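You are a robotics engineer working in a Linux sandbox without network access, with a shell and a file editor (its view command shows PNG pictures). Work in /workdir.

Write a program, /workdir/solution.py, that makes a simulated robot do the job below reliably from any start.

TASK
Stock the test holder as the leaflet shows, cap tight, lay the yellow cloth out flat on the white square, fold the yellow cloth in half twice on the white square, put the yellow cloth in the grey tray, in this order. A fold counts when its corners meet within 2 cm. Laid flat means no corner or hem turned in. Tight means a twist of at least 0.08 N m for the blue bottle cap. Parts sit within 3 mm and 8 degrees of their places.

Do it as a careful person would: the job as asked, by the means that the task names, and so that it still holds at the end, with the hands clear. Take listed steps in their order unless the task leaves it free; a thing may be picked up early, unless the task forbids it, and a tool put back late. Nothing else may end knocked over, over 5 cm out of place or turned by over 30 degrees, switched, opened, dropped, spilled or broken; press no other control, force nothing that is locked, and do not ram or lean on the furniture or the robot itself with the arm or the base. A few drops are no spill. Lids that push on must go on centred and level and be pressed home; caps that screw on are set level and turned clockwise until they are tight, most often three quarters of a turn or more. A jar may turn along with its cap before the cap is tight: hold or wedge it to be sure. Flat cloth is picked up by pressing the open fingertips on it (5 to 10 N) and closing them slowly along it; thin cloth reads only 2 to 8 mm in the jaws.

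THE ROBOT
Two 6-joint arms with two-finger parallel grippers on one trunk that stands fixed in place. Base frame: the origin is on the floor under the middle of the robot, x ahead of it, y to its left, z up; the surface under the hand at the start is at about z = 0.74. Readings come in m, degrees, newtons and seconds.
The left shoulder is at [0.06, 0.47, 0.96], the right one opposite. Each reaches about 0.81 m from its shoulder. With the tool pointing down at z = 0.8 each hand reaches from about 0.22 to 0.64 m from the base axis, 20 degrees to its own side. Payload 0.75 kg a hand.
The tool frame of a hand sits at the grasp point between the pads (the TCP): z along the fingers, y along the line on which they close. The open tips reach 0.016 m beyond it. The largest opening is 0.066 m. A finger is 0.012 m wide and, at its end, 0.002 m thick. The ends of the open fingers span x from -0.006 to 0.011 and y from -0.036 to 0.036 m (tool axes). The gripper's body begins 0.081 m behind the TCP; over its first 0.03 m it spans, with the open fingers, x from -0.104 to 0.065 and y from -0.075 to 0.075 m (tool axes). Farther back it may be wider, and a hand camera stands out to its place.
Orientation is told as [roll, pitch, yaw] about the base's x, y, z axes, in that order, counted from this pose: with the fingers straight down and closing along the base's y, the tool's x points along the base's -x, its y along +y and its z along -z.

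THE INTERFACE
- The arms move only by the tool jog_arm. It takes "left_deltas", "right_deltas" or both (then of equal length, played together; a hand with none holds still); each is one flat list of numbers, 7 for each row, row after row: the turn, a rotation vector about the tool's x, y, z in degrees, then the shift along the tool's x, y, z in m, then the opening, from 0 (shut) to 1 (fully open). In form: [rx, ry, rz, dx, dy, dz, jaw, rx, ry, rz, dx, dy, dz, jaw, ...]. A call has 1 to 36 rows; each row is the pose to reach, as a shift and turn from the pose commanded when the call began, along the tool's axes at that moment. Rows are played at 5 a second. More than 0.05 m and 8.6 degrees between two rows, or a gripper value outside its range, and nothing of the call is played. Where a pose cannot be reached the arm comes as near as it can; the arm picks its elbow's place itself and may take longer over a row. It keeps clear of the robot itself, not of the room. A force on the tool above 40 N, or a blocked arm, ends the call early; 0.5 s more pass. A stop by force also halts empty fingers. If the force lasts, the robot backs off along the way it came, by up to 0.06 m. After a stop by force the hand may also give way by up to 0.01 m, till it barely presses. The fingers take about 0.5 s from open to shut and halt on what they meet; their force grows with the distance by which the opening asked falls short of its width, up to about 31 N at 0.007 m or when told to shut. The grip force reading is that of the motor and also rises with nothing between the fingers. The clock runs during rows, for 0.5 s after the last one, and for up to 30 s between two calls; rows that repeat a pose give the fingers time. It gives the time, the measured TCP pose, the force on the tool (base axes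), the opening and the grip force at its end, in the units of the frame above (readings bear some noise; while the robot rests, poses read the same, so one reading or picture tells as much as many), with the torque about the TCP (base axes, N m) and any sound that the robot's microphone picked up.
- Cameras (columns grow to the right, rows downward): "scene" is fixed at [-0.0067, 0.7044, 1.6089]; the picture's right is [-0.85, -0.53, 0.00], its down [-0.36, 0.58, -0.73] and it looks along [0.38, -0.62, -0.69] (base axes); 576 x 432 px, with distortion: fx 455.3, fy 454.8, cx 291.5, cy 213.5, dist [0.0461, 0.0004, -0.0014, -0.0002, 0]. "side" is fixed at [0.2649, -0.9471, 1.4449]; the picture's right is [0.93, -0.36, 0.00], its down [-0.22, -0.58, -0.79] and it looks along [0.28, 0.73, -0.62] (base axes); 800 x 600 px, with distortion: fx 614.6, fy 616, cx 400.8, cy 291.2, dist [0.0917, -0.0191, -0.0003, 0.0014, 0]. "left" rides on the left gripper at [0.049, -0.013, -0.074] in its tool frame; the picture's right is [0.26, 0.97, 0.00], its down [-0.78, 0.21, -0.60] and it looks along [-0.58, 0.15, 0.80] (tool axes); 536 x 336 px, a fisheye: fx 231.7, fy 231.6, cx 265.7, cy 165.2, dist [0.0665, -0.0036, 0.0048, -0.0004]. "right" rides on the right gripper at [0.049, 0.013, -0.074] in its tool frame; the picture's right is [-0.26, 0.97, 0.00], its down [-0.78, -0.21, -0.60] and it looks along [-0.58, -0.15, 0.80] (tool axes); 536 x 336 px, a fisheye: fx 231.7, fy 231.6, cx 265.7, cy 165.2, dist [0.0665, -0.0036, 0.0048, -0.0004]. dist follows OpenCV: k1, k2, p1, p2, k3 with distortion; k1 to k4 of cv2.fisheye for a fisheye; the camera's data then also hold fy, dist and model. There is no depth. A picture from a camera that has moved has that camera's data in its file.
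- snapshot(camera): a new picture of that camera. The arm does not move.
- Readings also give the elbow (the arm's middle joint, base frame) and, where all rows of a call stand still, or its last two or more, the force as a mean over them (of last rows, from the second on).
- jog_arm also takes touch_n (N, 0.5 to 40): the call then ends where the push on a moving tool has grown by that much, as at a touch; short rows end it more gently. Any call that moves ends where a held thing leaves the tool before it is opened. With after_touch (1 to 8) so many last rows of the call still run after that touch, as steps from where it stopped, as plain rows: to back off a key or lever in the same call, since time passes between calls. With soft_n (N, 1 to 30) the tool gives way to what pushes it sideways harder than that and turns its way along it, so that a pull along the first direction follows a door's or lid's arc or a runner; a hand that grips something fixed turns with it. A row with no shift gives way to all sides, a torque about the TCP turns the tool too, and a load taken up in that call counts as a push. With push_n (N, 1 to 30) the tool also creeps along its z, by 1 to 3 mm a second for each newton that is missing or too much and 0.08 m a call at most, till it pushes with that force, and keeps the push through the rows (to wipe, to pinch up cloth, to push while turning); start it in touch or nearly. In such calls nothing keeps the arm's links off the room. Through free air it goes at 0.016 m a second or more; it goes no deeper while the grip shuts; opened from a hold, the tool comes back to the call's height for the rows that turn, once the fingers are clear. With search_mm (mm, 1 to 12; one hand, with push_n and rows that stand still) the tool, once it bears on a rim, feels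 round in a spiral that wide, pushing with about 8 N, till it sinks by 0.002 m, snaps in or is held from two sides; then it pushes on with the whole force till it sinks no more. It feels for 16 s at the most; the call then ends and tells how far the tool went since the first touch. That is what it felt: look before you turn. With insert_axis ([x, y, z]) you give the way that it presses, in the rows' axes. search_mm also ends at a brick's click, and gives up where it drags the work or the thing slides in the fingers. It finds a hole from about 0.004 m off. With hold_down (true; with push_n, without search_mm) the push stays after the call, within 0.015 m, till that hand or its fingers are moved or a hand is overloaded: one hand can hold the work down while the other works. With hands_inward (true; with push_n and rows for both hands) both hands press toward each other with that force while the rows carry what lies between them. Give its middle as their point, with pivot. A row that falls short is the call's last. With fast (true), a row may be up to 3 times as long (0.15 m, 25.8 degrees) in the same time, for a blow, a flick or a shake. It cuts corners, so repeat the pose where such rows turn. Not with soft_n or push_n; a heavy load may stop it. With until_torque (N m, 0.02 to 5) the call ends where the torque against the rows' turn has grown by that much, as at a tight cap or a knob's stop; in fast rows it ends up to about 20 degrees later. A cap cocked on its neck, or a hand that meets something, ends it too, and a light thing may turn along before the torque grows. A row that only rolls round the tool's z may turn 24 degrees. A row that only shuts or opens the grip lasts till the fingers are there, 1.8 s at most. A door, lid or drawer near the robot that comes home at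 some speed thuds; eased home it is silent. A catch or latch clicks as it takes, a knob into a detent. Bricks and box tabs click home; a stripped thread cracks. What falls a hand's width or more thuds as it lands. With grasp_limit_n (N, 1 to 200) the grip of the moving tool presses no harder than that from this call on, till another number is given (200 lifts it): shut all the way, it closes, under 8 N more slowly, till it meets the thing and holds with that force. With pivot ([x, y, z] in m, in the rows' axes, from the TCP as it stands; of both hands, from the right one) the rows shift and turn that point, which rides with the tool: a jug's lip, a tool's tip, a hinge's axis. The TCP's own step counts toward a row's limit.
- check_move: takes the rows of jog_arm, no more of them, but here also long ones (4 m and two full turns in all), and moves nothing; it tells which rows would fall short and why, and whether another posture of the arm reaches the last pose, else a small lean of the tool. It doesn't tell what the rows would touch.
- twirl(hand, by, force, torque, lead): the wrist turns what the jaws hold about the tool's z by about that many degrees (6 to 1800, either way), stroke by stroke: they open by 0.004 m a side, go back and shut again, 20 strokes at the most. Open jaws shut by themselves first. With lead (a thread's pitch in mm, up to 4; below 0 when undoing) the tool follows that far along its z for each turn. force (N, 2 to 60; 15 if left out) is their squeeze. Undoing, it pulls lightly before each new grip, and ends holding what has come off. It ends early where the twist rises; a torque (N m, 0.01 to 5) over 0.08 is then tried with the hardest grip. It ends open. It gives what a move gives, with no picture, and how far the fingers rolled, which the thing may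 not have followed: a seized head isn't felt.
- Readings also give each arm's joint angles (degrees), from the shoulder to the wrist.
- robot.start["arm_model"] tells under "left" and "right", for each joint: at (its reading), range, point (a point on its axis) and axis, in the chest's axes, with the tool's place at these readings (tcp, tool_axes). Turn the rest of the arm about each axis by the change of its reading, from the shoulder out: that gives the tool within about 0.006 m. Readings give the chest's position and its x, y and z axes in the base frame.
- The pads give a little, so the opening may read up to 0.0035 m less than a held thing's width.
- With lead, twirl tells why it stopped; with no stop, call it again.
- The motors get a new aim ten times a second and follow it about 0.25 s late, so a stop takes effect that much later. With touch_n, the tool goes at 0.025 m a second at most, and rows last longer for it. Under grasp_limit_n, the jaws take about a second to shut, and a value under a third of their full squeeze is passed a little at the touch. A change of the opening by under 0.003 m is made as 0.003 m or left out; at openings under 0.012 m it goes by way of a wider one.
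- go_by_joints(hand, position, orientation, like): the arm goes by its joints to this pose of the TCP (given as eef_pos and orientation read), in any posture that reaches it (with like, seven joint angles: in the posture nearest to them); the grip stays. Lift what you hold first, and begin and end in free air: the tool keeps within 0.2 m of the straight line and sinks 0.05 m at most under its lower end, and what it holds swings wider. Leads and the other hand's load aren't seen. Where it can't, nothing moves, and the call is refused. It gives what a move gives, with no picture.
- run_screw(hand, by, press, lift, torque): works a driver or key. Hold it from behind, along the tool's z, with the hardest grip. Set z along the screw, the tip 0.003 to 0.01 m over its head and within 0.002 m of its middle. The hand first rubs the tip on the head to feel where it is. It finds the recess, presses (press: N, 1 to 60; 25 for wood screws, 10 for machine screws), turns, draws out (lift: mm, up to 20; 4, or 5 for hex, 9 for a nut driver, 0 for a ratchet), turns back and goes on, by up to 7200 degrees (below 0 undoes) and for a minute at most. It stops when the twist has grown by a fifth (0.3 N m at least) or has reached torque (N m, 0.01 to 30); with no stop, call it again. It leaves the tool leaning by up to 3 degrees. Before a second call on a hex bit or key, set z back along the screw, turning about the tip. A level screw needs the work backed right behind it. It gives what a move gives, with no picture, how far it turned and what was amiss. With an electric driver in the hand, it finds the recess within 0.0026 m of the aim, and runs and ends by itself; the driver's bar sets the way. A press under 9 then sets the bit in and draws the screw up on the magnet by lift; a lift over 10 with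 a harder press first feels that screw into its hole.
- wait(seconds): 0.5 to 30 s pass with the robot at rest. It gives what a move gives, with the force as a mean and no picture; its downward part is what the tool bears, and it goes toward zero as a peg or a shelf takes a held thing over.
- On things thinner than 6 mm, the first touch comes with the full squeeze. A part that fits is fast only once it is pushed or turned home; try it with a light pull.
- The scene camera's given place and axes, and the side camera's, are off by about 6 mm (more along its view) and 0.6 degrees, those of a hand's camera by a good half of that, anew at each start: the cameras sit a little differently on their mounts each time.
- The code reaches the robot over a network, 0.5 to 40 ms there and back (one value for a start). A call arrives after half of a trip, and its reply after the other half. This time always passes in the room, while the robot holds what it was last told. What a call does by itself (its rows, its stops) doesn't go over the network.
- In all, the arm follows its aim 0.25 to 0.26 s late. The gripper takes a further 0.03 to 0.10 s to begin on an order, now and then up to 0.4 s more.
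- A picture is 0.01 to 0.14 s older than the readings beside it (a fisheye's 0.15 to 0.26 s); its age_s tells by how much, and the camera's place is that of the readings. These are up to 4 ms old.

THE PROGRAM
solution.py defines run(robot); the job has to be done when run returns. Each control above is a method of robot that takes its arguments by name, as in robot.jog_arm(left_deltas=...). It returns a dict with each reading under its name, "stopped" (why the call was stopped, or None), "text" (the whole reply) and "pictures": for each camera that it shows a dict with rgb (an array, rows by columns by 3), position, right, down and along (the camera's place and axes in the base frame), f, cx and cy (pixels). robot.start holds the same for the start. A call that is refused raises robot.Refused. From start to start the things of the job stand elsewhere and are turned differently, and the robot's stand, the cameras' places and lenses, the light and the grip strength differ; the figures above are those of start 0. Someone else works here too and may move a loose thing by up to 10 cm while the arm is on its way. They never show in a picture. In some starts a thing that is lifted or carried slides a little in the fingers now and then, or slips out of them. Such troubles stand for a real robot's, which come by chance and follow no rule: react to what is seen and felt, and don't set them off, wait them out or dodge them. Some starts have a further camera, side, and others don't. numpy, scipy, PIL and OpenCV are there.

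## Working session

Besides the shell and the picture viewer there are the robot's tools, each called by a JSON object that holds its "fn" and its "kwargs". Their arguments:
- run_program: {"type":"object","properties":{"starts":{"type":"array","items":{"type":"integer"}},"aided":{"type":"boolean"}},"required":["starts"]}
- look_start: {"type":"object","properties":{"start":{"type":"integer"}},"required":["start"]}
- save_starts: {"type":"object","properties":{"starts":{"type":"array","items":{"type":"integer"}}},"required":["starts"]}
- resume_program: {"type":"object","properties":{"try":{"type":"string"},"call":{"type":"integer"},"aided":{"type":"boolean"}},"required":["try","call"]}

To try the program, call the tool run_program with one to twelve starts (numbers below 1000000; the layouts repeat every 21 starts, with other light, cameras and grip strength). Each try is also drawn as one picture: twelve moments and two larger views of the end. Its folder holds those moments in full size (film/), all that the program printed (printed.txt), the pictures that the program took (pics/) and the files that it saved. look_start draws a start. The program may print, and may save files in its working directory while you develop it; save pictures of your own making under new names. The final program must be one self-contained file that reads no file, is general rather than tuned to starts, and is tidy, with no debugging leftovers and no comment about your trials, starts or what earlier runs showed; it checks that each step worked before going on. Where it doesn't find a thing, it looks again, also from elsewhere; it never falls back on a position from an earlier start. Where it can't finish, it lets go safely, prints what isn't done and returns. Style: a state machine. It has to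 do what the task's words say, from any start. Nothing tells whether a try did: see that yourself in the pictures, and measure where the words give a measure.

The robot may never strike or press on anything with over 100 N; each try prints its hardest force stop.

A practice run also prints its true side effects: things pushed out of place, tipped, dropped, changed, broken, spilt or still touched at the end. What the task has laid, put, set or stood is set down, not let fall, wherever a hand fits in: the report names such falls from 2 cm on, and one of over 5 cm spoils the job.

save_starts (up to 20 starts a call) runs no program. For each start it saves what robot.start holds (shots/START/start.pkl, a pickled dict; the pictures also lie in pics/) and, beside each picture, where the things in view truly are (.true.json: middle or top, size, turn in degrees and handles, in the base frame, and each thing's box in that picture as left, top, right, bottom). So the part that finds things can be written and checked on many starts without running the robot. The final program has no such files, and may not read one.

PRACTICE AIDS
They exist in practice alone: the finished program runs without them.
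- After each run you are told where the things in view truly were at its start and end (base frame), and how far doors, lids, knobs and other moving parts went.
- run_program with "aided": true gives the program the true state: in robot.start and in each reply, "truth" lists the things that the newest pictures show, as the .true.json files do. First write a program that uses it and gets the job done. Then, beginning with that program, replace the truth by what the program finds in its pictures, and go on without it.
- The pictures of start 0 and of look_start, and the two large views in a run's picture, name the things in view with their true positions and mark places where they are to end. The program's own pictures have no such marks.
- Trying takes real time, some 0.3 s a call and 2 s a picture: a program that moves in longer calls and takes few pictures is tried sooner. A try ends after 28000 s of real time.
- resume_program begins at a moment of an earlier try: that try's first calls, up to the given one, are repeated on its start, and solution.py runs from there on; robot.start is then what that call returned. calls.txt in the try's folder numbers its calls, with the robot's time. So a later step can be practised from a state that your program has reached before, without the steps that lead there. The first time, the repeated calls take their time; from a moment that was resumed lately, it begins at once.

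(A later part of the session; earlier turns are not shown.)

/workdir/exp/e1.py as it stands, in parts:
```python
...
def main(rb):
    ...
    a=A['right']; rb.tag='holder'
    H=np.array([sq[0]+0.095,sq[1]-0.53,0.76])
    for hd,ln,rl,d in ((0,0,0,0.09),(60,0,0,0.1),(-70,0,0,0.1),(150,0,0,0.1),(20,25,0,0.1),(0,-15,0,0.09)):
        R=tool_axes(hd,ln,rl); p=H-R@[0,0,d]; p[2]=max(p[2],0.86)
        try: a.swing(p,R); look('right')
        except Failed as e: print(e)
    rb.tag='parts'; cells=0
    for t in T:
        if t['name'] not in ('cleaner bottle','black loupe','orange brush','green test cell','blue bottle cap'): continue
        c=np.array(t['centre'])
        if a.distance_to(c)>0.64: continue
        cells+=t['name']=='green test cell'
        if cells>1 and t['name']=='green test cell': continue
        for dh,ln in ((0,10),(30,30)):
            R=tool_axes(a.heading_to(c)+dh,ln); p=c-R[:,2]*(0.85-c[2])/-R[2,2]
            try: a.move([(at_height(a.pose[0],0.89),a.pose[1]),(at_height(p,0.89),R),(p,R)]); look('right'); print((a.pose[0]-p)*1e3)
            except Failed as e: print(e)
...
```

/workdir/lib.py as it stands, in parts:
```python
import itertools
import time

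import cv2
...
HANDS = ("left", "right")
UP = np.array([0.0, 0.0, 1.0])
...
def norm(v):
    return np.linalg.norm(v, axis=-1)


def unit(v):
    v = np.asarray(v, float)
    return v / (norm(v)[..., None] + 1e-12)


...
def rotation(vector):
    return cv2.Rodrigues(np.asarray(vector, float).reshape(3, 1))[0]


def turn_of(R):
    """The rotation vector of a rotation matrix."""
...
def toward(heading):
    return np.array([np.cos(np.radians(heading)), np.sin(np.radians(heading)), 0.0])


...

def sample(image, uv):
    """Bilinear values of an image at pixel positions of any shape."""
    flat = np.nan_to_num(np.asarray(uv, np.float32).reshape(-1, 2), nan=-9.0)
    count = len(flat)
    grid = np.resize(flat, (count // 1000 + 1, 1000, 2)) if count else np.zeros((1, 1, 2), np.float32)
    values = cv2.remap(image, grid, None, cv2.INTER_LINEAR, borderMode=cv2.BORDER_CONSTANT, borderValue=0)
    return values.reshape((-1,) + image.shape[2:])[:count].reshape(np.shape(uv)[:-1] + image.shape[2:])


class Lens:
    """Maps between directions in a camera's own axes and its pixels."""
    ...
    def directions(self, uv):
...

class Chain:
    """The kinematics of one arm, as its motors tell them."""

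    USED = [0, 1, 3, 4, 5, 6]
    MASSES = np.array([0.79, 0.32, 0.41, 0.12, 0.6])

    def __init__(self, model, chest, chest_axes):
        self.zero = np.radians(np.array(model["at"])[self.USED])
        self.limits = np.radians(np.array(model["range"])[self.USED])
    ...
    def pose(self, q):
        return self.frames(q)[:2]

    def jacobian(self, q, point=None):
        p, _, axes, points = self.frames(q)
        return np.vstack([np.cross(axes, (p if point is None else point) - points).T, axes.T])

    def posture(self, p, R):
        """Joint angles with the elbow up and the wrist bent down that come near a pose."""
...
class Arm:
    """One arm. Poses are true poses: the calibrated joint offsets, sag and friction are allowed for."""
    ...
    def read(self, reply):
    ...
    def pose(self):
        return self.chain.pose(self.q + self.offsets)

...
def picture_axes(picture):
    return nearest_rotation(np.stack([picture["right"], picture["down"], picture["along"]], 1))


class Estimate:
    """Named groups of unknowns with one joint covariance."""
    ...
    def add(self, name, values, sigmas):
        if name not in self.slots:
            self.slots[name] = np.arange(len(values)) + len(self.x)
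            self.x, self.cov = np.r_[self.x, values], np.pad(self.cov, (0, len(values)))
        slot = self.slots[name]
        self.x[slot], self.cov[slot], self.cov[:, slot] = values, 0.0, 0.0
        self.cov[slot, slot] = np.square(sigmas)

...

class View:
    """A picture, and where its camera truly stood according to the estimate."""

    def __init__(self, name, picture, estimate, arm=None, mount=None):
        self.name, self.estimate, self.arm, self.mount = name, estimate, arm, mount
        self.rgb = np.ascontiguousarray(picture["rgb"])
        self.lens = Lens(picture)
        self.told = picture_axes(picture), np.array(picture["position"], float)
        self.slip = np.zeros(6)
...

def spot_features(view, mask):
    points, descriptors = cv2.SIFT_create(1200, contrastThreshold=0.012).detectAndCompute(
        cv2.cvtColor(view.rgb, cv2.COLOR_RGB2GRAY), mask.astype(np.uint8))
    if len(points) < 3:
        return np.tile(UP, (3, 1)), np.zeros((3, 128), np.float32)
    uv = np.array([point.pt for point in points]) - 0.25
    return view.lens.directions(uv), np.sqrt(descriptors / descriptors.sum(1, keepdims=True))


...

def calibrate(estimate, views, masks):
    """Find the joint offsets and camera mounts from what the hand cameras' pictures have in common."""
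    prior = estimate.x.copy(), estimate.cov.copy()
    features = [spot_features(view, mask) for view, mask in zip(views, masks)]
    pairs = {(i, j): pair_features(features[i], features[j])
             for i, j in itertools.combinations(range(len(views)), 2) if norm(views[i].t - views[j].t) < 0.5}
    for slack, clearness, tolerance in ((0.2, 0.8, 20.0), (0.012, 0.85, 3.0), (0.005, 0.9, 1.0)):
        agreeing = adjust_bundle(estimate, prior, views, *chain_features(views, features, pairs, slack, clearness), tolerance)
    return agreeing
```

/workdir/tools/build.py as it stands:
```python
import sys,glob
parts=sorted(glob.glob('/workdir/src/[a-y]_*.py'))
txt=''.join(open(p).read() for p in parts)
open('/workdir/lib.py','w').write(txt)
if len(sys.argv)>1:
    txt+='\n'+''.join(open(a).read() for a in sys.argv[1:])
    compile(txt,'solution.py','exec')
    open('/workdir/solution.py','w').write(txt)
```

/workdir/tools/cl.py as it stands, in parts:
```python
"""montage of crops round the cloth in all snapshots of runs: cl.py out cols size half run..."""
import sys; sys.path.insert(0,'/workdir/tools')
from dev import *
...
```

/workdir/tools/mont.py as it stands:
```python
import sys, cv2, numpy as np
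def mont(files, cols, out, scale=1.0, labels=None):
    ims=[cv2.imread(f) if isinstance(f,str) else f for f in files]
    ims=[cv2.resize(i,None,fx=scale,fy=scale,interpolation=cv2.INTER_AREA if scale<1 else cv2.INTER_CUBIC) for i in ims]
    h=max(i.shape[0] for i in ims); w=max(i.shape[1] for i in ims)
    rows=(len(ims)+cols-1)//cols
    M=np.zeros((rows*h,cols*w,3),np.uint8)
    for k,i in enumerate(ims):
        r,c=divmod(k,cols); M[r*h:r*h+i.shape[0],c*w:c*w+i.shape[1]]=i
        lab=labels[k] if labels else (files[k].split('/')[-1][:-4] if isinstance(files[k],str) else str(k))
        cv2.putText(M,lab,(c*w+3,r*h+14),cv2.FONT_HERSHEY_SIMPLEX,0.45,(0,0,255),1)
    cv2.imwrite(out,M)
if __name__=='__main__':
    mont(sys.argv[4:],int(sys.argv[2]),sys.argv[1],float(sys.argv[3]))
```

View /workdir/view/a.png

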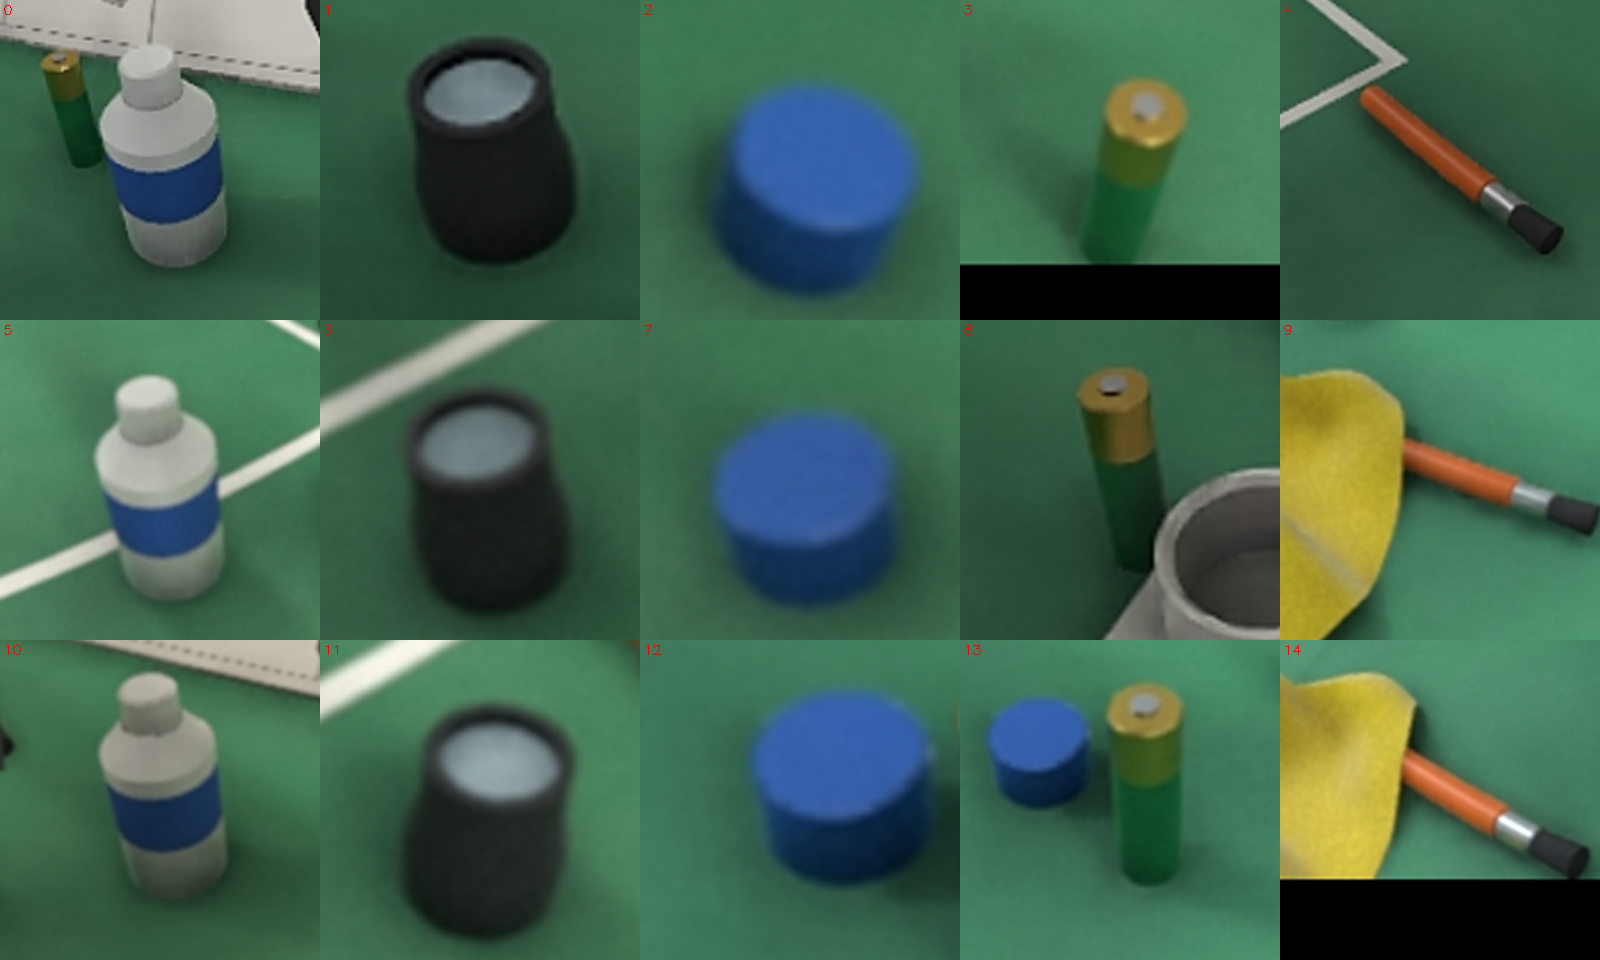

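```bash
cd /workdir && python3 - <<'E'
s=open('src/a_geometry.py').read()
s=s.replace("import itertools\nimport time\n","import functools\nimport itertools\n")
s=s.replace("def sample(image, uv):",'''def ramp(value, low, high):
    """0 at `low`, 1 at `high`, straight in between."""
    return np.clip((value - low) / (high - low), 0, 1)


def frame_around(axis):
    """Three axes, as columns, of which the third is the given one."""
    side = unit(np.cross(UP, axis)) if abs(axis[2]) < 0.9 else unit(np.cross(axis, [1.0, 0.0, 0.0]))
    return np.stack([side, np.cross(axis, side), axis], 1)


def circle(count):
    angles = np.arange(count) * 2 * np.pi / count
    return np.stack([np.cos(angles), np.sin(angles), 0 * angles], 1)


def sample(image, uv):''')
open('src/a_geometry.py','w').write(s)
s=open('src/c_views.py').read()
s=s.replace('''def spot_features(view, mask):''','''def spot_features(view):''').replace("mask.astype(np.uint8))","view.clear.astype(np.uint8))")
s=s.replace("def calibrate(estimate, views, masks):","def calibrate(estimate, views):").replace("[spot_features(view, mask) for view, mask in zip(views, masks)]","[spot_features(view) for view in views]")
a=s.index("class View:"); b=s.index("def spot_features")
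s=s[:a]+'''class Camera:
    """A hand's camera: its lens, its place on the hand, and what the fingers hide from it."""

    BENCH = np.array([72.0, 128.0, 92.0])

    def __init__(self, arm, picture, estimate):
        self.arm, self.estimate, self.lens = arm, estimate, Lens(picture)
        p, R = arm.pose
        self.told = R.T @ picture_axes(picture), R.T @ (picture["position"] - p)
        self.gains = np.ones(3)
        rows, columns = picture["rgb"].shape[:2]
        self.size = columns, rows
        estimate.add(arm.hand + " joints", np.zeros(6), np.radians([0.7, 0.7, 0.7, 3.0, 3.0, 3.0]))
        estimate.add(arm.hand + " camera", np.zeros(6), [0.005] * 3 + [0.003] * 3)

    @property
    def mount(self):
        own = self.estimate[self.arm.hand + " camera"]
        return rotation(own[:3]) @ self.told[0], self.told[1] + own[3:]

    def sight_depth(self, opening):
        """For each pixel, how far the camera sees before a finger is in the way."""
        R, t = self.mount
        margin = 0.001 + 1.5 * np.sqrt(np.diag(self.estimate.cov)[self.estimate.slots[self.arm.hand + " camera"][4]])
        u, v = np.meshgrid(np.arange(1, self.size[0], 3), np.arange(1, self.size[1], 3))
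        rays = self.lens.directions(np.stack([u, v], -1))
        depth = np.where(rays[..., 2] > 0.42, 9.0, 0.0).astype(np.float32)
        rays = rays @ R.T
        for reach in np.arange(0.125, 0.012, -0.003):
            depth[(finger_distance(t + rays * reach, opening) < margin) & (depth > 0)] = reach
        depth = cv2.resize(depth, None, fx=3, fy=3, interpolation=cv2.INTER_NEAREST)
        depth = cv2.erode(depth, np.ones((3, 3), np.uint8))[:self.size[1], :self.size[0]]
        depth[:2] = depth[-2:] = depth[:, :2] = depth[:, -2:] = 0
        return depth

    def balance(self, rgb):
        """Colour gains that give the green bench top its usual colour."""
        red, green, blue = np.moveaxis(rgb[::3, ::3].astype(float), -1, 0)
        bench = (green > 1.35 * red) & (green > 1.15 * blue) & (green > 35)
        if bench.sum() > 400:
            self.gains = self.BENCH / np.median(rgb[::3, ::3][bench], axis=0)
        return self.gains.astype(np.float32)


class View:
    """A picture of a hand's camera, and where that camera truly stood according to the estimate."""

    def __init__(self, camera, picture):
        arm = camera.arm
        self.camera, self.lens, self.opening = camera, camera.lens, arm.opening
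        self.rgb = np.ascontiguousarray(picture["rgb"])
        self.gains = camera.balance(self.rgb)
        self.slip = np.zeros(6)
        R = picture_axes(picture) @ camera.told[0].T
        q = arm.chain.posture(picture["position"] - R @ camera.told[1], R)
        self.q = (q + arm.q) / 2 if q is not None and np.abs(q - arm.q).max() < 0.006 else arm.q.copy()
        self.locate()

    def locate(self):
        """Work out the camera's pose and how it depends on the estimate (turn first, then shift)."""
        estimate, arm, mount = self.camera.estimate, self.camera.arm, self.camera.mount
        q = self.q + estimate[arm.hand + " joints"]
        p, axes = arm.chain.pose(q)
        R, t = axes @ mount[0], p + axes @ mount[1]
        J = arm.chain.jacobian(q, t)[[3, 4, 5, 0, 1, 2]]
        self.gain = np.zeros((6, len(estimate.x)))
        self.gain[:, estimate.slots[arm.hand + " joints"]] = J
        self.gain[:, estimate.slots[arm.hand + " camera"]] = np.kron(np.eye(2), axes)
        self.play = np.diag(np.square([2e-4] * 3 + [1e-4] * 3)) + J @ J.T * np.radians(0.04) ** 2
        self.R, self.t = rotation(self.slip[:3]) @ R, t + self.slip[3:]
        axes = self.R @ mount[0].T
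        self.tool = self.t - axes @ mount[1], axes

    @functools.cached_property
    def depth(self):
        return self.camera.sight_depth(self.opening)

    @property
    def clear(self):
        return self.depth > 1

    def pixels(self, X):
        return self.lens.pixels((np.asarray(X) - self.t) @ self.R)

    def sees(self, X, uv=None):
        return sample(self.depth, self.pixels(X) if uv is None else uv) > norm(X - self.t) - 0.002

    def colours(self, uv):
        return sample(self.rgb, uv).astype(np.float32) * self.gains

    def rays(self, uv):
        return self.lens.directions(uv) @ self.R.T


'''+s[b:]
open('src/c_views.py','w').write(s)
s=open('src/b_arm.py').read()
s=s.replace("class Chain:",'''# A finger at some places along the tool's z: its span in x, and its inner and outer face beyond the opening.
FINGER = 0.001 * np.array([[-80, -24, 24, 6.0, 26.0], [-52, -28, 29, 3.5, 26.0], [-36, -21, 21, 2.7, 24.5],
                           [10, -2.5, 9, 0.3, 4.0], [16, -0.5, 8, 0.0, 2.0]]).T


def finger_distance(X, opening):
    """Roughly how far points, in tool axes, lie from the fingers."""
    x, y, z = X[..., 0], np.abs(X[..., 1]) - opening / 2, X[..., 2]
    low, high, inner, outer = (np.interp(z, FINGER[0], column) for column in FINGER[1:])
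    return np.maximum.reduce([low - x, x - high, inner - y, y - outer, z - FINGER[0, -1]])


class Chain:''',1)
open('src/b_arm.py','w').write(s)
E
cat > src/d_shapes.py <<'E'


# ---------------------------------------------------------------- colours and shapes

def likeness(colour, rgb):
    """How much balanced colours look like a named one, from 0 to 1."""
    red, green, blue = np.moveaxis(np.log(rgb + 8), -1, 0)
    r, b, light = red - green, blue - green, green - np.log(136.0)
    neutral = lambda: ramp(r, -0.42, -0.25) * ramp(r, 0.4, 0.25) * ramp(b, -0.42, -0.28) * ramp(b, 0.35, 0.2)
    return {
        "bench": lambda: ramp(r, -0.22, -0.36) * ramp(b, 0.0, -0.12) * ramp(b, -0.62, -0.48) * ramp(light, -1.2, -0.9),
        "green": lambda: ramp(r, -0.5, -0.75) * ramp(b, -0.2, -0.4),
        "yellow": lambda: ramp(r, -0.45, -0.25) * ramp(r, 0.5, 0.35) * ramp(b - r, -0.1, -0.3),
        "orange": lambda: ramp(r, 0.2, 0.4),
        "blue": lambda: ramp(b, 0.1, 0.3) * ramp(r, -0.1, -0.3),
        "white": lambda: neutral() * ramp(light, -0.9, -0.5),
        "black": lambda: ramp(r, -0.4, -0.25) * ramp(b, 0.35, 0.2) * ramp(light, -0.6, -0.9),
        "glass": lambda: ramp(b, -0.2, -0.08) * ramp(b, 0.35, 0.2) * ramp(light, -0.7, -0.4),
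    }[colour]()


class Shape:
    """A turned shape. Each node of its outline, from the foot's middle round to the top's middle,
    is a height and a radius in mm and the colour from there to the next node."""

    def __init__(self, name, nodes):
        self.name = name
        self.heights, self.radii = 0.001 * np.array([node[:2] for node in nodes], float).T
        self.colours = [node[2] for node in nodes[:-1]]
        self.length, self.radius = self.heights.max(), self.radii.max()

    def radius_at(self, height):
        return np.interp(height, np.maximum.accumulate(self.heights[1:-1]), self.radii[1:-1])

    def stretches(self):
        nodes = np.stack([self.heights, self.radii], 1)
        return zip(nodes, nodes[1:], self.colours)

    def skin(self):
        """Points on the surface, their normals and their colours."""
        points, normals, colours = [], [], []
        for (h0, r0), (h1, r1), colour in self.stretches():
            span = np.hypot(h1 - h0, r1 - r0)
            count = int(np.ceil(span / 0.012)) if colour and span > 0.004 else 0
            for s in (np.arange(count) + 0.5) / max(count, 1):
                points.append(circle(8) * (r0 + (r1 - r0) * s) + UP * (h0 + (h1 - h0) * s))
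                normals.append((circle(8) * (h1 - h0) - UP * (r1 - r0)) / span)
                colours += [colour] * 8
        return np.vstack(points), np.vstack(normals), np.array(colours)


class Body:
    """A turned shape somewhere in the room."""

    def __init__(self, shape, foot, axis=UP):
        self.shape, self.foot, self.axis = shape, np.array(foot, float), unit(axis)

    def at(self, height):
        return self.foot + self.axis * height

    @property
    def middle(self):
        return self.at(self.shape.length / 2)

    def moved(self, p, R):
        return Body(self.shape, p + R @ self.foot, R @ self.axis)

    def seen_from(self, p, R):
        return self.moved(-R.T @ p, R.T)

    def distance(self, X):
        """Roughly how far points lie outside the body; below 0 inside."""
        height = (X - self.foot) @ self.axis
        out = norm(X - self.foot - height[..., None] * self.axis) - self.shape.radius_at(height)
        beyond = np.maximum(-height, height - self.shape.length)
        return np.minimum(np.maximum(out, beyond), 0) + np.hypot(np.maximum(out, 0), np.maximum(beyond, 0))

    def edges(self, eye):
        """Points on the lines that the body shows from there, and the lines' directions."""
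        shape, frame = self.shape, frame_around(self.axis)
        x, y, level = (eye - self.foot) @ frame
        points, tangents = [], []
        for h, r in zip(shape.heights[1:-1], shape.radii[1:-1]):
            ring = circle(int(8 + r * 1500))
            points.append(ring * r + UP * h)
            tangents.append(np.cross(UP, ring))
        for (h0, r0), (h1, r1), _ in shape.stretches():
            cosine = (r0 + (r1 - r0) / (h1 - h0) * (level - h0)) / np.hypot(x, y) if h1 - h0 > 0.003 else 1
            count = int((h1 - h0) / 0.002)
            for angle in np.arccos(cosine) * np.array([-1, 1]) if abs(cosine) < 0.95 else []:
                out = toward(np.degrees(np.arctan2(y, x) + angle))
                line = out * (r1 - r0) + UP * (h1 - h0)
                points.append(out * r0 + UP * h0 + np.outer((np.arange(count) + 0.5) / count, line))
                tangents.append(np.tile(unit(line), (count, 1)))
        return self.foot + np.vstack(points) @ frame.T, np.vstack(tangents) @ frame.T


def in_sight(view, points, bodies):
    """Which points neither a finger nor one of some bodies hides."""
    seen = view.sees(points)
    steps = np.r_[0.001:0.01:0.002, 0.01:0.12:0.004]
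    along = points[:, None] + unit(view.t - points)[:, None] * steps[:, None]
    for body in bodies:
        if norm(body.middle - points).min() < 0.15:
            seen &= body.distance(along).min(1) > -0.0003
    return seen


def find_lines(view, points, tangents, reach, width=None):
    """Look across lines of a model for edges in the picture, or for bright stripes of a given width.
    Gives where they were found, the direction across, and how clear each is."""
    uv = view.pixels(points)
    along = unit(view.pixels(points + 1e-4 * tangents) - uv)
    across = np.stack([-along[:, 1], along[:, 0]], 1)
    offsets = np.linspace(-reach, reach, 2 * int(np.ceil(reach / 0.5)) + 1)
    spots = uv[:, None] + across[:, None] * offsets[:, None]

    def colour(shift):
        return sum(view.colours(spots + (across * np.reshape(shift, (-1, 1)) + along * k)[:, None]) for k in (-1, 0, 1)) / 3

    if width is None:
        half = max(0.9, reach / 5)
        strength = norm(colour(half) - colour(-half))
    else:
        shifted = view.pixels(points + width * np.cross(UP, tangents))
        half = np.maximum(0.8 * np.abs(np.sum((shifted - uv) * across, 1)), 1.3)
        first, second, middle = (colour(k * half)[..., 0] for k in (-1, 1, 0))
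        third = (colour(0.3 * half)[..., 0] + colour(-0.3 * half)[..., 0] + middle) / 3
        strength = 2 * np.sqrt(np.maximum(third - first, 0) * np.maximum(third - second, 0))
    peak = (strength[:, 1:-1] >= strength[:, :-2]) & (strength[:, 1:-1] > strength[:, 2:])
    best = 1 + np.argmax(peak * strength[:, 1:-1] * np.exp(-(offsets[1:-1] / reach) ** 2), 1)
    before, top, after = (strength[np.arange(len(uv)), best + k] for k in (-1, 0, 1))
    offset = offsets[best] + (offsets[1] - offsets[0]) * np.clip((after - before) / (2 * (2 * top - before - after) + 1e-6), -0.5, 0.5)
    return uv + across * offset[:, None], across, peak.any(1) * ramp(top, 5, 30)


def fit_motion(views, lines, centre, freedoms, reaches=(0.006, 0.003, 0.0015, 0.001)):
    """The small motion about a centre that lays a model's lines on those in the pictures.
    `lines(view, p, R)` gives groups of points, tangents and stripe width for the model so moved, and each row
    of `freedoms` is a likely turn and shift. Gives the motion and the share of the lines that were met."""
    freedoms, amounts = np.array(freedoms, float), np.zeros(len(freedoms))
    p, R, met = np.zeros(3), np.eye(3), 0.0
    for reach in reaches:
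        rows = [np.zeros((0, len(freedoms) + 3))]
        for view in views:
            scale = view.lens.focal[0] / norm(centre - view.t)
            for points, tangents, width in lines(view, p, R):
                if len(points):
                    found, across, clear = find_lines(view, points, tangents, max(reach * scale, 1.6), width)
                    uv = view.pixels(points)
                    moves = np.cross(freedoms[:, None, :3], points - centre) + freedoms[:, None, 3:]
                    slopes = np.sum((view.pixels(points + 0.01 * moves) - uv) * across, -1).T / 0.01
                    miss = np.sum((found - uv) * across, 1) + slopes @ amounts
                    rows.append(np.column_stack([slopes, miss, clear, np.full(len(uv), max(reach * scale / 3, 0.6))]))
        rows = np.vstack(rows)
        slopes, (miss, clear, spread) = rows[:, :-3], rows[:, -3:].T
        for _ in range(5):
            weight = clear / (1 + ((miss - slopes @ amounts) / spread) ** 2) / (2 * spread) ** 2
            amounts = np.linalg.solve(slopes.T * weight @ slopes + np.eye(len(freedoms)), slopes.T * weight @ miss)
        R = rotation(amounts @ freedoms[:, :3])
        p = centre + amounts @ freedoms[:, 3:] - R @ centre
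        met = np.sum((clear > 0.1) & (np.abs(miss - slopes @ amounts) < 1.0)) / (len(miss) + 10)
    return p, R, met


def shifts(*vectors):
    return [np.r_[0.0, 0.0, 0.0, vector] for vector in vectors]


def turns(*vectors):
    return [np.r_[np.radians(vector), 0.0, 0.0, 0.0] for vector in vectors]


def fit_body(views, body, centre, freedoms, others=(), **options):
    """A body moved to where its edges lie in the pictures, and how well they agree."""
    def lines(view, p, R):
        moved = body.moved(p, R)
        points, tangents = moved.edges(view.t)
        seen = in_sight(view, points, [moved, *others])
        return [(points[seen], tangents[seen], None)]

    p, R, met = fit_motion(views, lines, centre, freedoms, **options)
    return body.moved(p, R), met


BOTTLE = Shape("bottle", [(0, 0, "white"), (0, 17, "white"), (18, 17, "blue"), (42, 17, "white"), (50, 17, "white"),
                          (59, 8.5, "white"), (72, 8.5, "white"), (72, 0)])
CAP = Shape("cap", [(0, 0, "blue"), (0, 12.5, "blue"), (15, 12.5, "blue"), (15, 0)])
LOUPE = Shape("loupe", [(0, 0, None), (0, 14, "black"), (14, 14, "black"), (22, 11.5, "black"), (30, 11.5, None),
                        (30, 9, "glass"), (28, 0)])
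BRUSH = Shape("brush", [(0, 0, "orange"), (0, 5, "orange"), (68, 5, "white"), (82, 4.5, "black"), (96, 5, "black"), (96, 0)])
CELL = Shape("cell", [(0, 0, None), (0, 7, "green"), (35, 7, "yellow"), (49, 7, "yellow"), (49, 0)])
E
python3 tools/build.py
cat > tools/dev.py <<'E'
import sys,pickle,types,re,time; sys.path.insert(0,'/workdir'); sys.path.insert(0,'/workdir/tools')
from lib import *
from mont import mont
np.set_printoptions(precision=2,suppress=True,linewidth=190)
def base(s):
    rb=types.SimpleNamespace(start=s); A={h:Arm(rb,h) for h in HANDS}; E=Estimate()
    return A,E,{h:Camera(A[h],s['pictures'][h],E) for h in HANDS}
def load(run):
    s,log=pickle.load(open(f'/workdir/runs/{run}/log.pkl','rb'))
    for n,kw,r,tag in log:
        for p in r.get('pictures',{}).values(): p['rgb']=cv2.imdecode(p['rgb'],1)
    return s,log
def views_of(log,A,C):
    V=[]
    for k,(n,kw,r,tag) in enumerate(log):
        if 't' in r:
            for a in A.values(): a.read(r)
        if n=='snapshot' and kw['camera'] in HANDS:
            c=kw['camera']; v=View(C[c],r['pictures'][c]); v.name=c
            v.tag=tag; v.k=k+1; v.truth=r.get('truth'); V.append(v)
    return V
def start_of(run): return int(re.search(r'start(\d+)',run).group(1))
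def cal_views(run):
    s,log=load(run); c=pickle.load(open(f'/workdir/cal/{start_of(run)}.pkl','rb'))
    A,E,C=base(c['start']); E.x,E.cov=c['x'][:24],c['cov'][:24,:24]
    for h in HANDS: A[h].offsets=E[h+' joints']
    return c['start'],A,E,C,views_of(log,A,C)
def crop(v,X,half=0.05,size=300):
    c=v.pixels(X); r=half/norm(np.array(X)-v.t)*v.lens.focal[0]; s=size/2/r
    Mx=np.array([[-s,0,size/2+s*c[0]],[0,-s,size/2+s*c[1]]])
    return cv2.warpAffine(v.rgb[...,::-1],Mx,(size,size),flags=cv2.INTER_CUBIC),lambda uv:-np.asarray(uv)*s+Mx[:,2]
def dots(im,uv,col=(0,0,255),r=1):
    for u in np.reshape(uv,(-1,2)): cv2.circle(im,(int(u[0]*8),int(u[1]*8)),r*8,col,-1,cv2.LINE_AA,3)
SH={'cleaner bottle':BOTTLE,'black loupe':LOUPE,'blue bottle cap':CAP,'green test cell':CELL,'orange brush':BRUSH}
def true_body(t):
    sh=SH[t['name']]; ax=UP if t['tilt']<45 else toward(t['yaw']+90)
    return Body(sh,np.array(t['centre'])-ax*max(t['size'][2],sh.length)/2,ax)
E
cat > /tmp/v.py <<'E'
import sys; sys.path.insert(0,'/workdir/tools')
from dev import *
D=[cal_views(f'006_start{st}') for st in (21,3,26,7,31,37)]
print(D[0][2].slots)
ims=[]
for name,half in (('cleaner bottle',.05),('black loupe',.028),('blue bottle cap',.024),('green test cell',.035),('orange brush',.055)):
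    C=[]
    for s,A,E,M,V in D:
        for t in s['truth']:
            if t['name']!=name: continue
            b=true_body(t); X=b.middle
            W=sorted([v for v in V if v.sees(X)],key=lambda v:norm(v.t-X))[:6]
            t0=time.time(); f,met=fit_body(W,b,X,shifts(*np.eye(3)*0.005)+turns(UP*5))
            print(name,(f.foot-b.foot)*1e3,round(met,2),round(time.time()-t0,2))
            C+=[(norm(v.t-X)*(0.5+unit(v.t-X)[2]),v,f) for v in W]
    C.sort(key=lambda c:c[0])
    for _,v,b in C[:2]:
        im,f=crop(v,b.middle,half,320); P,T=b.edges(v.t); dots(im,f(v.pixels(P[in_sight(v,P,[b])]))); ims.append(im)
mont([ims[i*2+j] for j in range(2) for i in range(5)],5,'view/a.png')
E
python3 /tmp/v.py
```

```text
{'left joints': array([0, 1, 2, 3, 4, 5]), 'left camera': array([ 6,  7,  8,  9, 10, 11]), 'right joints': array([12, 13, 14, 15, 16, 17]), 'right camera': array([18, 19, 20, 21, 22, 23])}
cleaner bottle [-2.92  4.86  1.23] 0.58 0.05
cleaner bottle [-1.   -2.68  1.25] 0.68 0.05
cleaner bottle [ 1.92 -0.78  2.09] 0.8 0.05
cleaner bottle [-1.72 -0.36  4.64] 0.72 0.05
cleaner bottle [4.35 1.28 1.3 ] 0.62 0.05
cleaner bottle [-0.29 -0.88  2.26] 0.32 0.05
black loupe [-4.46  3.06  2.68] 0.63 0.04
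black loupe [-1.3  -2.95 -1.5 ] 0.53 0.04
black loupe [ 2.96 -1.34 -2.47] 0.61 0.04
black loupe [-0.09  0.7   0.41] 0.7 0.04
black loupe [ 4.38  1.2  -0.06] 0.54 0.04
black loupe [ 2.99 -2.41  0.53] 0.36 0.04
blue bottle cap [-3.96  5.33  2.91] 0.83 0.02
blue bottle cap [-2.03 -3.51 -2.42] 0.91 0.02
blue bottle cap [ 2.43 -1.1   0.02] 0.91 0.02
blue bottle cap [-1.76 -0.31  2.8 ] 0.94 0.02
blue bottle cap [4.02 1.11 1.32] 0.85 0.02
blue bottle cap [ 4.04 -4.09  1.78] 0.42 0.02
green test cell [-1.83  5.04  4.24] 0.9 0.03
green test cell [-1.91  5.13  3.86] 0.83 0.03
green test cell [-2.34  5.4  -2.84] 0.62 0.03
green test cell [-2.44 -3.48 -2.74] 0.81 0.03
green test cell [-1.87 -3.6  -3.76] 0.92 0.03
green test cell [-1.87 -2.47 -2.09] 0.89 0.03
green test cell [ 2.39 -1.15 -0.4 ] 0.86 0.03
green test cell [ 2.02 -1.3  -0.24] 0.86 0.03
green test cell [ 3.01 -0.99 -0.15] 0.92 0.03
green test cell [-0.14 -0.35  1.47] 0.92 0.03
green test cell [ 0.97  0.22 -0.2 ] 0.89 0.03
green test cell [-0.22  0.43  0.8 ] 0.9 0.03
green test cell [3.97 1.45 0.54] 0.89 0.03
green test cell [4.3  1.35 1.28] 0.79 0.03
green test cell [4.74 1.41 0.58] 0.91 0.03
green test cell [ 2.56 -5.66  2.38] 0.88 0.03
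green test cell [2.67 0.79 1.39] 0.28 0.03
green test cell [ 3.13 -4.63  2.42] 0.9 0.03
orange brush [ 2.12 -2.5  -6.34] 0.45 0.04
orange brush [-0.77 -3.34 -1.86] 0.79 0.04
orange brush [ 2.08 -1.23 -0.09] 0.84 0.04
orange brush [-0.93 -0.41  2.24] 0.75 0.04
orange brush [4.02 0.84 1.5 ] 0.71 0.04
orange brush [ 5.47 -3.36  2.14] 0.64 0.04
```

View /workdir/view/a.png

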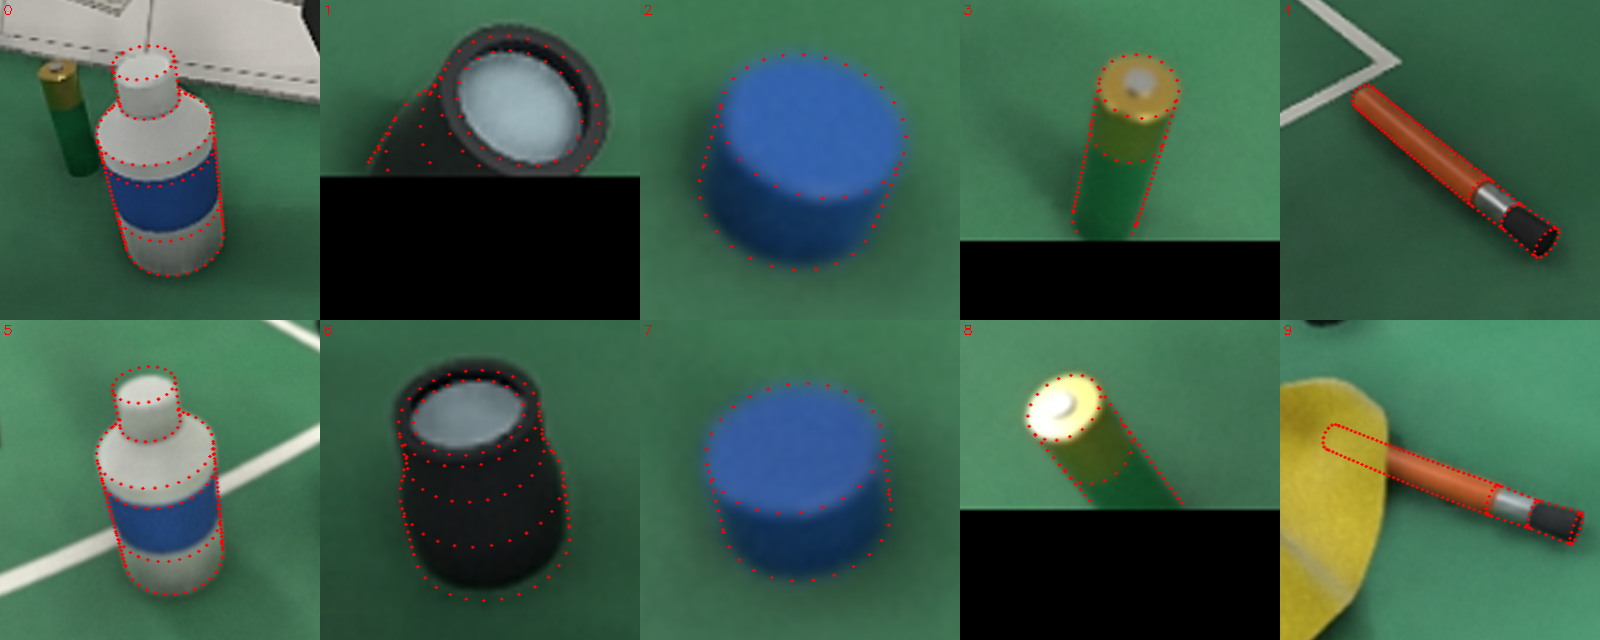

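```bash
cd /workdir && cat > /tmp/v.py <<'E'
import sys; sys.path.insert(0,'/workdir/tools')
from dev import *
ims=[]
for st,h in ((21,'right'),(3,'left')):
    s,A,E,C,V=cal_views(f'006_start{st}')
    im=np.mean([v.rgb for v in V if v.name==h and v.tag=='survey'],0)[...,::-1]
    im=(255*(im/255)**0.55).astype(np.uint8)[80:,100:440]; im=cv2.resize(im,None,fx=2.4,fy=2.4,interpolation=cv2.INTER_CUBIC)
    R,t=C[h].mount; print(E[h+' camera']*1e3,np.sqrt(np.diag(E.cov))[E.slots[h+' camera']]*1e3)
    for sg in (1,-1):
        z=np.arange(-0.05,0.0161,0.002); lo,hi,i,o=(np.interp(z,FINGER[0],c) for c in FINGER[1:])
        for x,y,col in ((lo,i,(0,0,255)),(hi,i,(0,255,255)),(hi,o,(255,0,0)),(lo,o,(255,0,255))):
            uv=C[h].lens.pixels((np.stack([x,sg*(y+0.033),z],1)-t)@R); dots(im,(uv-[100,80]+.5)*2.4-.5,col)
    ims.append(im)
mont(ims,2,'view/a.png')
E
python3 /tmp/v.py
```

```text
[0.84 1.17 0.22 1.11 2.14 2.05] [0.39 0.47 4.96 0.17 0.27 0.45]
[-4.09 -2.36 -0.11 -1.41  1.43 -1.67] [0.61 0.65 4.96 0.26 0.32 0.59]
```

View /workdir/view/a.png

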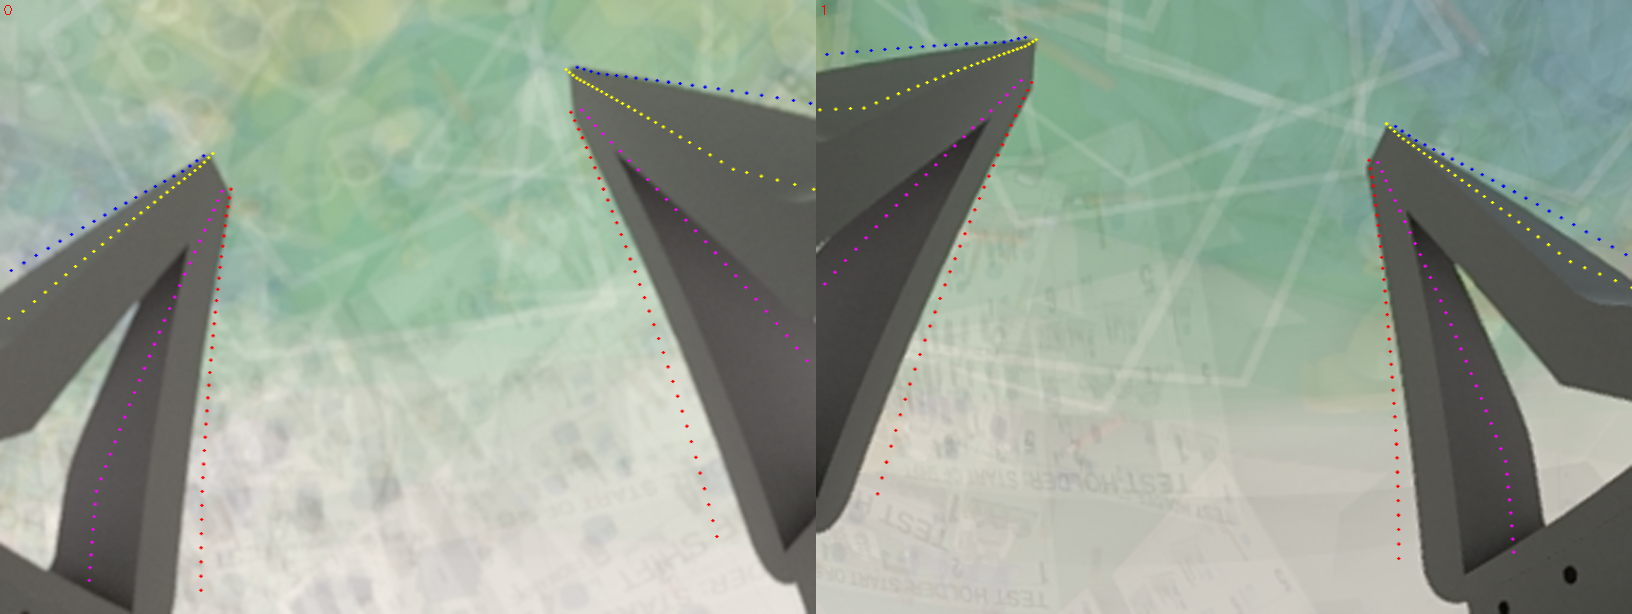

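```bash
cd /workdir && python3 - <<'E'
s=open('src/b_arm.py').read()
a=s.index("FINGER = "); b=s.index("def finger_distance")
s=s[:a]+'''FINGER = 0.001 * np.array([[-80, -24, 24, 7.0, 26.0], [-52, -28, 29, 6.5, 26.0], [-36, -21, 20, 5.0, 23.5],
                           [10, -2.5, 9, 0.5, 4.0], [16, -0.5, 8, 0.0, 2.0]]).T


'''+s[b:]
open('src/b_arm.py','w').write(s)
E
python3 tools/build.py
cat > /tmp/v.py <<'E'
import sys; sys.path.insert(0,'/workdir/tools')
from dev import *
D=[cal_views(f'006_start{st}') for st in (21,3,26,7,31)]
def strength(v,P,T):
    uv=v.pixels(P); al=unit(v.pixels(P+1e-4*T)-uv); n=np.stack([-al[:,1],al[:,0]],1)
    return np.sqrt(norm(v.colours(uv+n*.8)-v.colours(uv-n*.8))+4)
def tune(name,make,x0):
    C=[]
    for s,A,E,M,V in D:
        t=[t for t in s['truth'] if t['name']=='blue bottle cap'][0]; b=true_body(t); X=b.middle
        f,met=fit_body(sorted([v for v in V if v.sees(X)],key=lambda v:norm(v.t-X))[:6],b,X,shifts(*np.eye(3)*0.005)); off=f.foot-b.foot
        t=[t for t in s['truth'] if t['name']==name][0]; b=true_body(t); b.foot+=off; X=b.middle
        C.append([sorted([v for v in V if v.sees(X)],key=lambda v:norm(v.t-X))[:6],b])
    x=np.array(x0,float)
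    def score(x):
        sh=Shape('x',make(*x)); tot=[]
        for W,b in C:
            b=Body(sh,b.foot,b.axis)
            for v in W:
                P,T=b.edges(v.t); k=in_sight(v,P,[b]); tot.append(strength(v,P[k],T[k]))
        return np.concatenate(tot).mean()
    for it in range(3):
        for c in C:
            b=Body(Shape('x',make(*x)),c[1].foot,c[1].axis); c[1],met=fit_body(c[0],b,b.middle,shifts([.003,0,0],[0,.003,0],[0,0,.0003 if it<2 else .002])+turns(UP*3))
            if it==2: print(round(met,2),((c[1].foot-b.foot)*1e3)[2].round(1),end='; ')
        for k in range(len(x)):
            ds=np.array([-2,-1,-.4,0,.4,1,2])/(1+it); x[k]+=ds[np.argmax([score(x+d*np.eye(len(x))[k]) for d in ds])]
    print(name,x)
tune('cleaner bottle',lambda a,b,c,d,e,f,g,r:[(0,0,0),(0,r,0),(a,r,0),(b,r,0),(c,r,0),(d,e,0),(f,g,0),(f,0)],[21,43,50,59,8.3,70,8.2,17])
tune('black loupe',lambda r,a,b,c,d,e,f,h:[(0,0,0),(0,r,0),(a,r,0),(b,c,0),(h,d,0),(h,e,0),(f,0)],[14,14,22,11.5,11.5,9,28,30])
tune('green test cell',lambda r,a,h:[(0,0,0),(0,r,0),(a,r,0),(h,r,0),(h,0)],[7,35,49])
tune('orange brush',lambda r,a,b,c,d:[(0,0,0),(0,r,0),(a,r,0),(b,c,0),(96,d,0),(96,0)],[5,68,82,4.5,5])
tune('blue bottle cap',lambda r,h:[(0,0,0),(0,r,0),(h,r,0),(h,0)],[12.5,15])
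E
python3 /tmp/v.py
```

```text
0.88 0.1; 0.84 0.2; 0.94 0.1; 0.82 0.1; 0.9 0.1; cleaner bottle [22.8  44.33 50.6  59.33  8.83 69.67  8.2  17.  ]
0.82 -0.3; 0.74 0.7; 0.77 0.1; 0.83 -1.0; 0.73 0.5; black loupe [13.6  11.33 25.67  7.83  8.83  8.67 24.33 28.07]
0.91 0.8; 0.88 0.2; 0.87 0.1; 0.93 -0.4; 0.9 -0.0; green test cell [ 6.8 34.6 48.6]
0.83 0.2; 0.78 0.2; 0.89 0.3; 0.83 0.5; 0.8 0.5; orange brush [ 4.6  70.   82.    3.17  4.6 ]
0.87 0.4; 0.93 0.5; 0.92 0.3; 0.94 0.2; 0.89 0.2; blue bottle cap [12.23 14.27]
```

```bash
cd /workdir && python3 - <<'E'
s=open('src/d_shapes.py').read()
s=s.replace('''        self.length, self.radius = self.heights.max(), self.radii.max()
''','''        self.length, self.radius = self.heights.max(), self.radii.max()
        bends = np.abs(np.diff(np.arctan2(np.diff(self.heights), np.diff(self.radii))))
        self.rings = [k + 1 for k, bend in enumerate(bends) if bend > 0.6 or self.colours[k] != self.colours[k + 1]]
''')
s=s.replace("zip(shape.heights[1:-1], shape.radii[1:-1]):\n            ring","zip(shape.heights[shape.rings], shape.radii[shape.rings]):\n            ring")
s=s.replace('''(18, 17, "blue"), (42, 17, "white"), (50, 17, "white"),
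                          (59, 8.5, "white"), (72, 8.5, "white"), (72, 0)])''','''(22.5, 17, "blue"), (44.5, 17, "white"), (50.5, 17, "white"),
                          (59.5, 8.5, "white"), (70, 8.3, "white"), (70, 0)])''')
s=s.replace('''(0, 5, "orange"), (68, 5, "white"), (82, 4.5, "black"), (96, 5, "black"), (96, 0)]''','''(0, 4.8, "orange"), (70, 4.8, "white"), (82, 4, "black"), (96, 4.8, "black"), (96, 0)]''')
s=s.replace('(0, 12.5, "blue"), (15, 12.5, "blue"), (15, 0)','(0, 12.4, "blue"), (14.7, 12.4, "blue"), (14.7, 0)')
open('src/d_shapes.py','w').write(s)
t=open('/tmp/v.py').read()
t=t[:t.index("tune('cleaner")]+'''tune('black loupe',lambda r,a,b,c,d,e,h:[(0,0,0),(0,r,0),(a,r,0),(b,c,0),(h,d,0),(h,e,1),(h,0)],[14,14,24,11,11,8.8,30])
'''
open('/tmp/v1.py','w').write(t)
E
python3 tools/build.py; python3 /tmp/v1.py
cat > /tmp/v.py <<'E'
import sys; sys.path.insert(0,'/workdir/tools')
from dev import *
S0=[(7,52,19.5,26),(12,4,16.5,16),(-24,4,7.5,32),(16,-46,9.5,24),(-16,-30,9.5,24),(-16,-64,9.5,24)]
def rim(c,r): 
    ring=circle(int(12+r*2000)); return c+ring*r,np.cross(UP,ring)
res=[];ims=[]
for st in (21,3,26,7,31,37):
    s,A,E,M,V=cal_views(f'006_start{st}')
    sq=np.array([t for t in s['truth'] if t['name']=='white square'][0]['top']); H=sq+[0.087,-0.538,0]
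    W=sorted([v for v in V if v.sees(H)],key=lambda v:norm(v.t-H))[:8]
    bodies=[Body(Shape('s',[(0,0,0),(0,r+1.5,0),(h,r+1.5,0),(h,0)]),H+np.array([x,y,0])/1e3) for x,y,r,h in S0]
    def lines_for(ks,dr=0):
        def lines(v,p,R):
            out=[]; B=[b.moved(p,R) for b in bodies]
            for k in ks:
                P,T=rim(B[k].at(B[k].shape.length),S0[k][2]/1e3+dr); ok=in_sight(v,P,B[:k]+B[k+1:]); out.append((P[ok],T[ok],0.003))
            return out
        return lines
    p,R,met=fit_motion(W,lines_for(range(6)),H,shifts(*np.eye(3)*.01)+turns(UP*3),reaches=(.01,.006,.003,.0015,.001))
    bodies=[b.moved(p,R) for b in bodies]; print(st,(p+R@H-H)*1e3,np.degrees(turn_of(R))[2].round(2),met.round(2),len(W))
    row=[]
    for k in range(6):
        best=max(((fit_motion(W,lines_for([k],dr),H,shifts(*np.eye(3)*.003),reaches=(.002,.0015,.001)),dr) for dr in (-.001,-.0005,0,.0005,.001)),key=lambda x:x[0][2])
        row.append([*(best[0][0]*1e3),best[1]*1e3,best[0][2]])
    res.append(row)
    v=W[0]; im,f=crop(v,H+UP*.02,0.1,520)
    for P,T,w in lines_for(range(6))(v,np.zeros(3),np.eye(3)): dots(im,f(v.pixels(P)))
    dots(im,f(v.pixels(p+(H+np.array([[.038,.08,.004],[-.038,.08,.004],[.038,-.08,.004],[-.038,-.08,.004]]))@R.T)),(255,0,0),2)
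    ims.append(im)
print(np.mean(res,0)); print(np.std(res,0))
mont(ims[:3],3,'view/a.png')
E
python3 /tmp/v.py
```

```text
0.93 -0.3; 0.91 0.7; 0.91 0.1; 0.95 -0.8; 0.91 0.4; black loupe [13.6  13.83 22.87  8.67  8.67  8.7  27.8 ]
21 [1.13 7.69 5.48] 0.81 0.91 8
3 [-0.07 -0.44 -0.7 ] 0.14 0.92 8
26 [4.81 2.22 1.26] 0.29 0.91 8
7 [2.81 3.31 2.15] 0.48 0.94 8
31 [7.08 4.03 3.38] 0.32 0.89 8
37 [ 4.83 -1.31  4.14] -0.2 0.92 8
[[-0.36  0.05 -0.22 -0.08  0.93]
 [ 0.42 -0.23  0.03  0.    0.94]
 [ 0.25  0.18  0.13  0.    0.92]
 [-0.11 -0.22  0.32  0.08  0.88]
 [-0.03  0.14  0.29  0.    0.94]
 [-0.17  0.18  0.2   0.08  0.91]]
[[0.12 0.19 0.25 0.19 0.02]
 [0.04 0.05 0.09 0.   0.02]
 [0.06 0.06 0.19 0.   0.01]
 [0.13 0.16 0.24 0.19 0.03]
 [0.03 0.04 0.21 0.   0.01]
 [0.04 0.06 0.12 0.19 0.01]]
```

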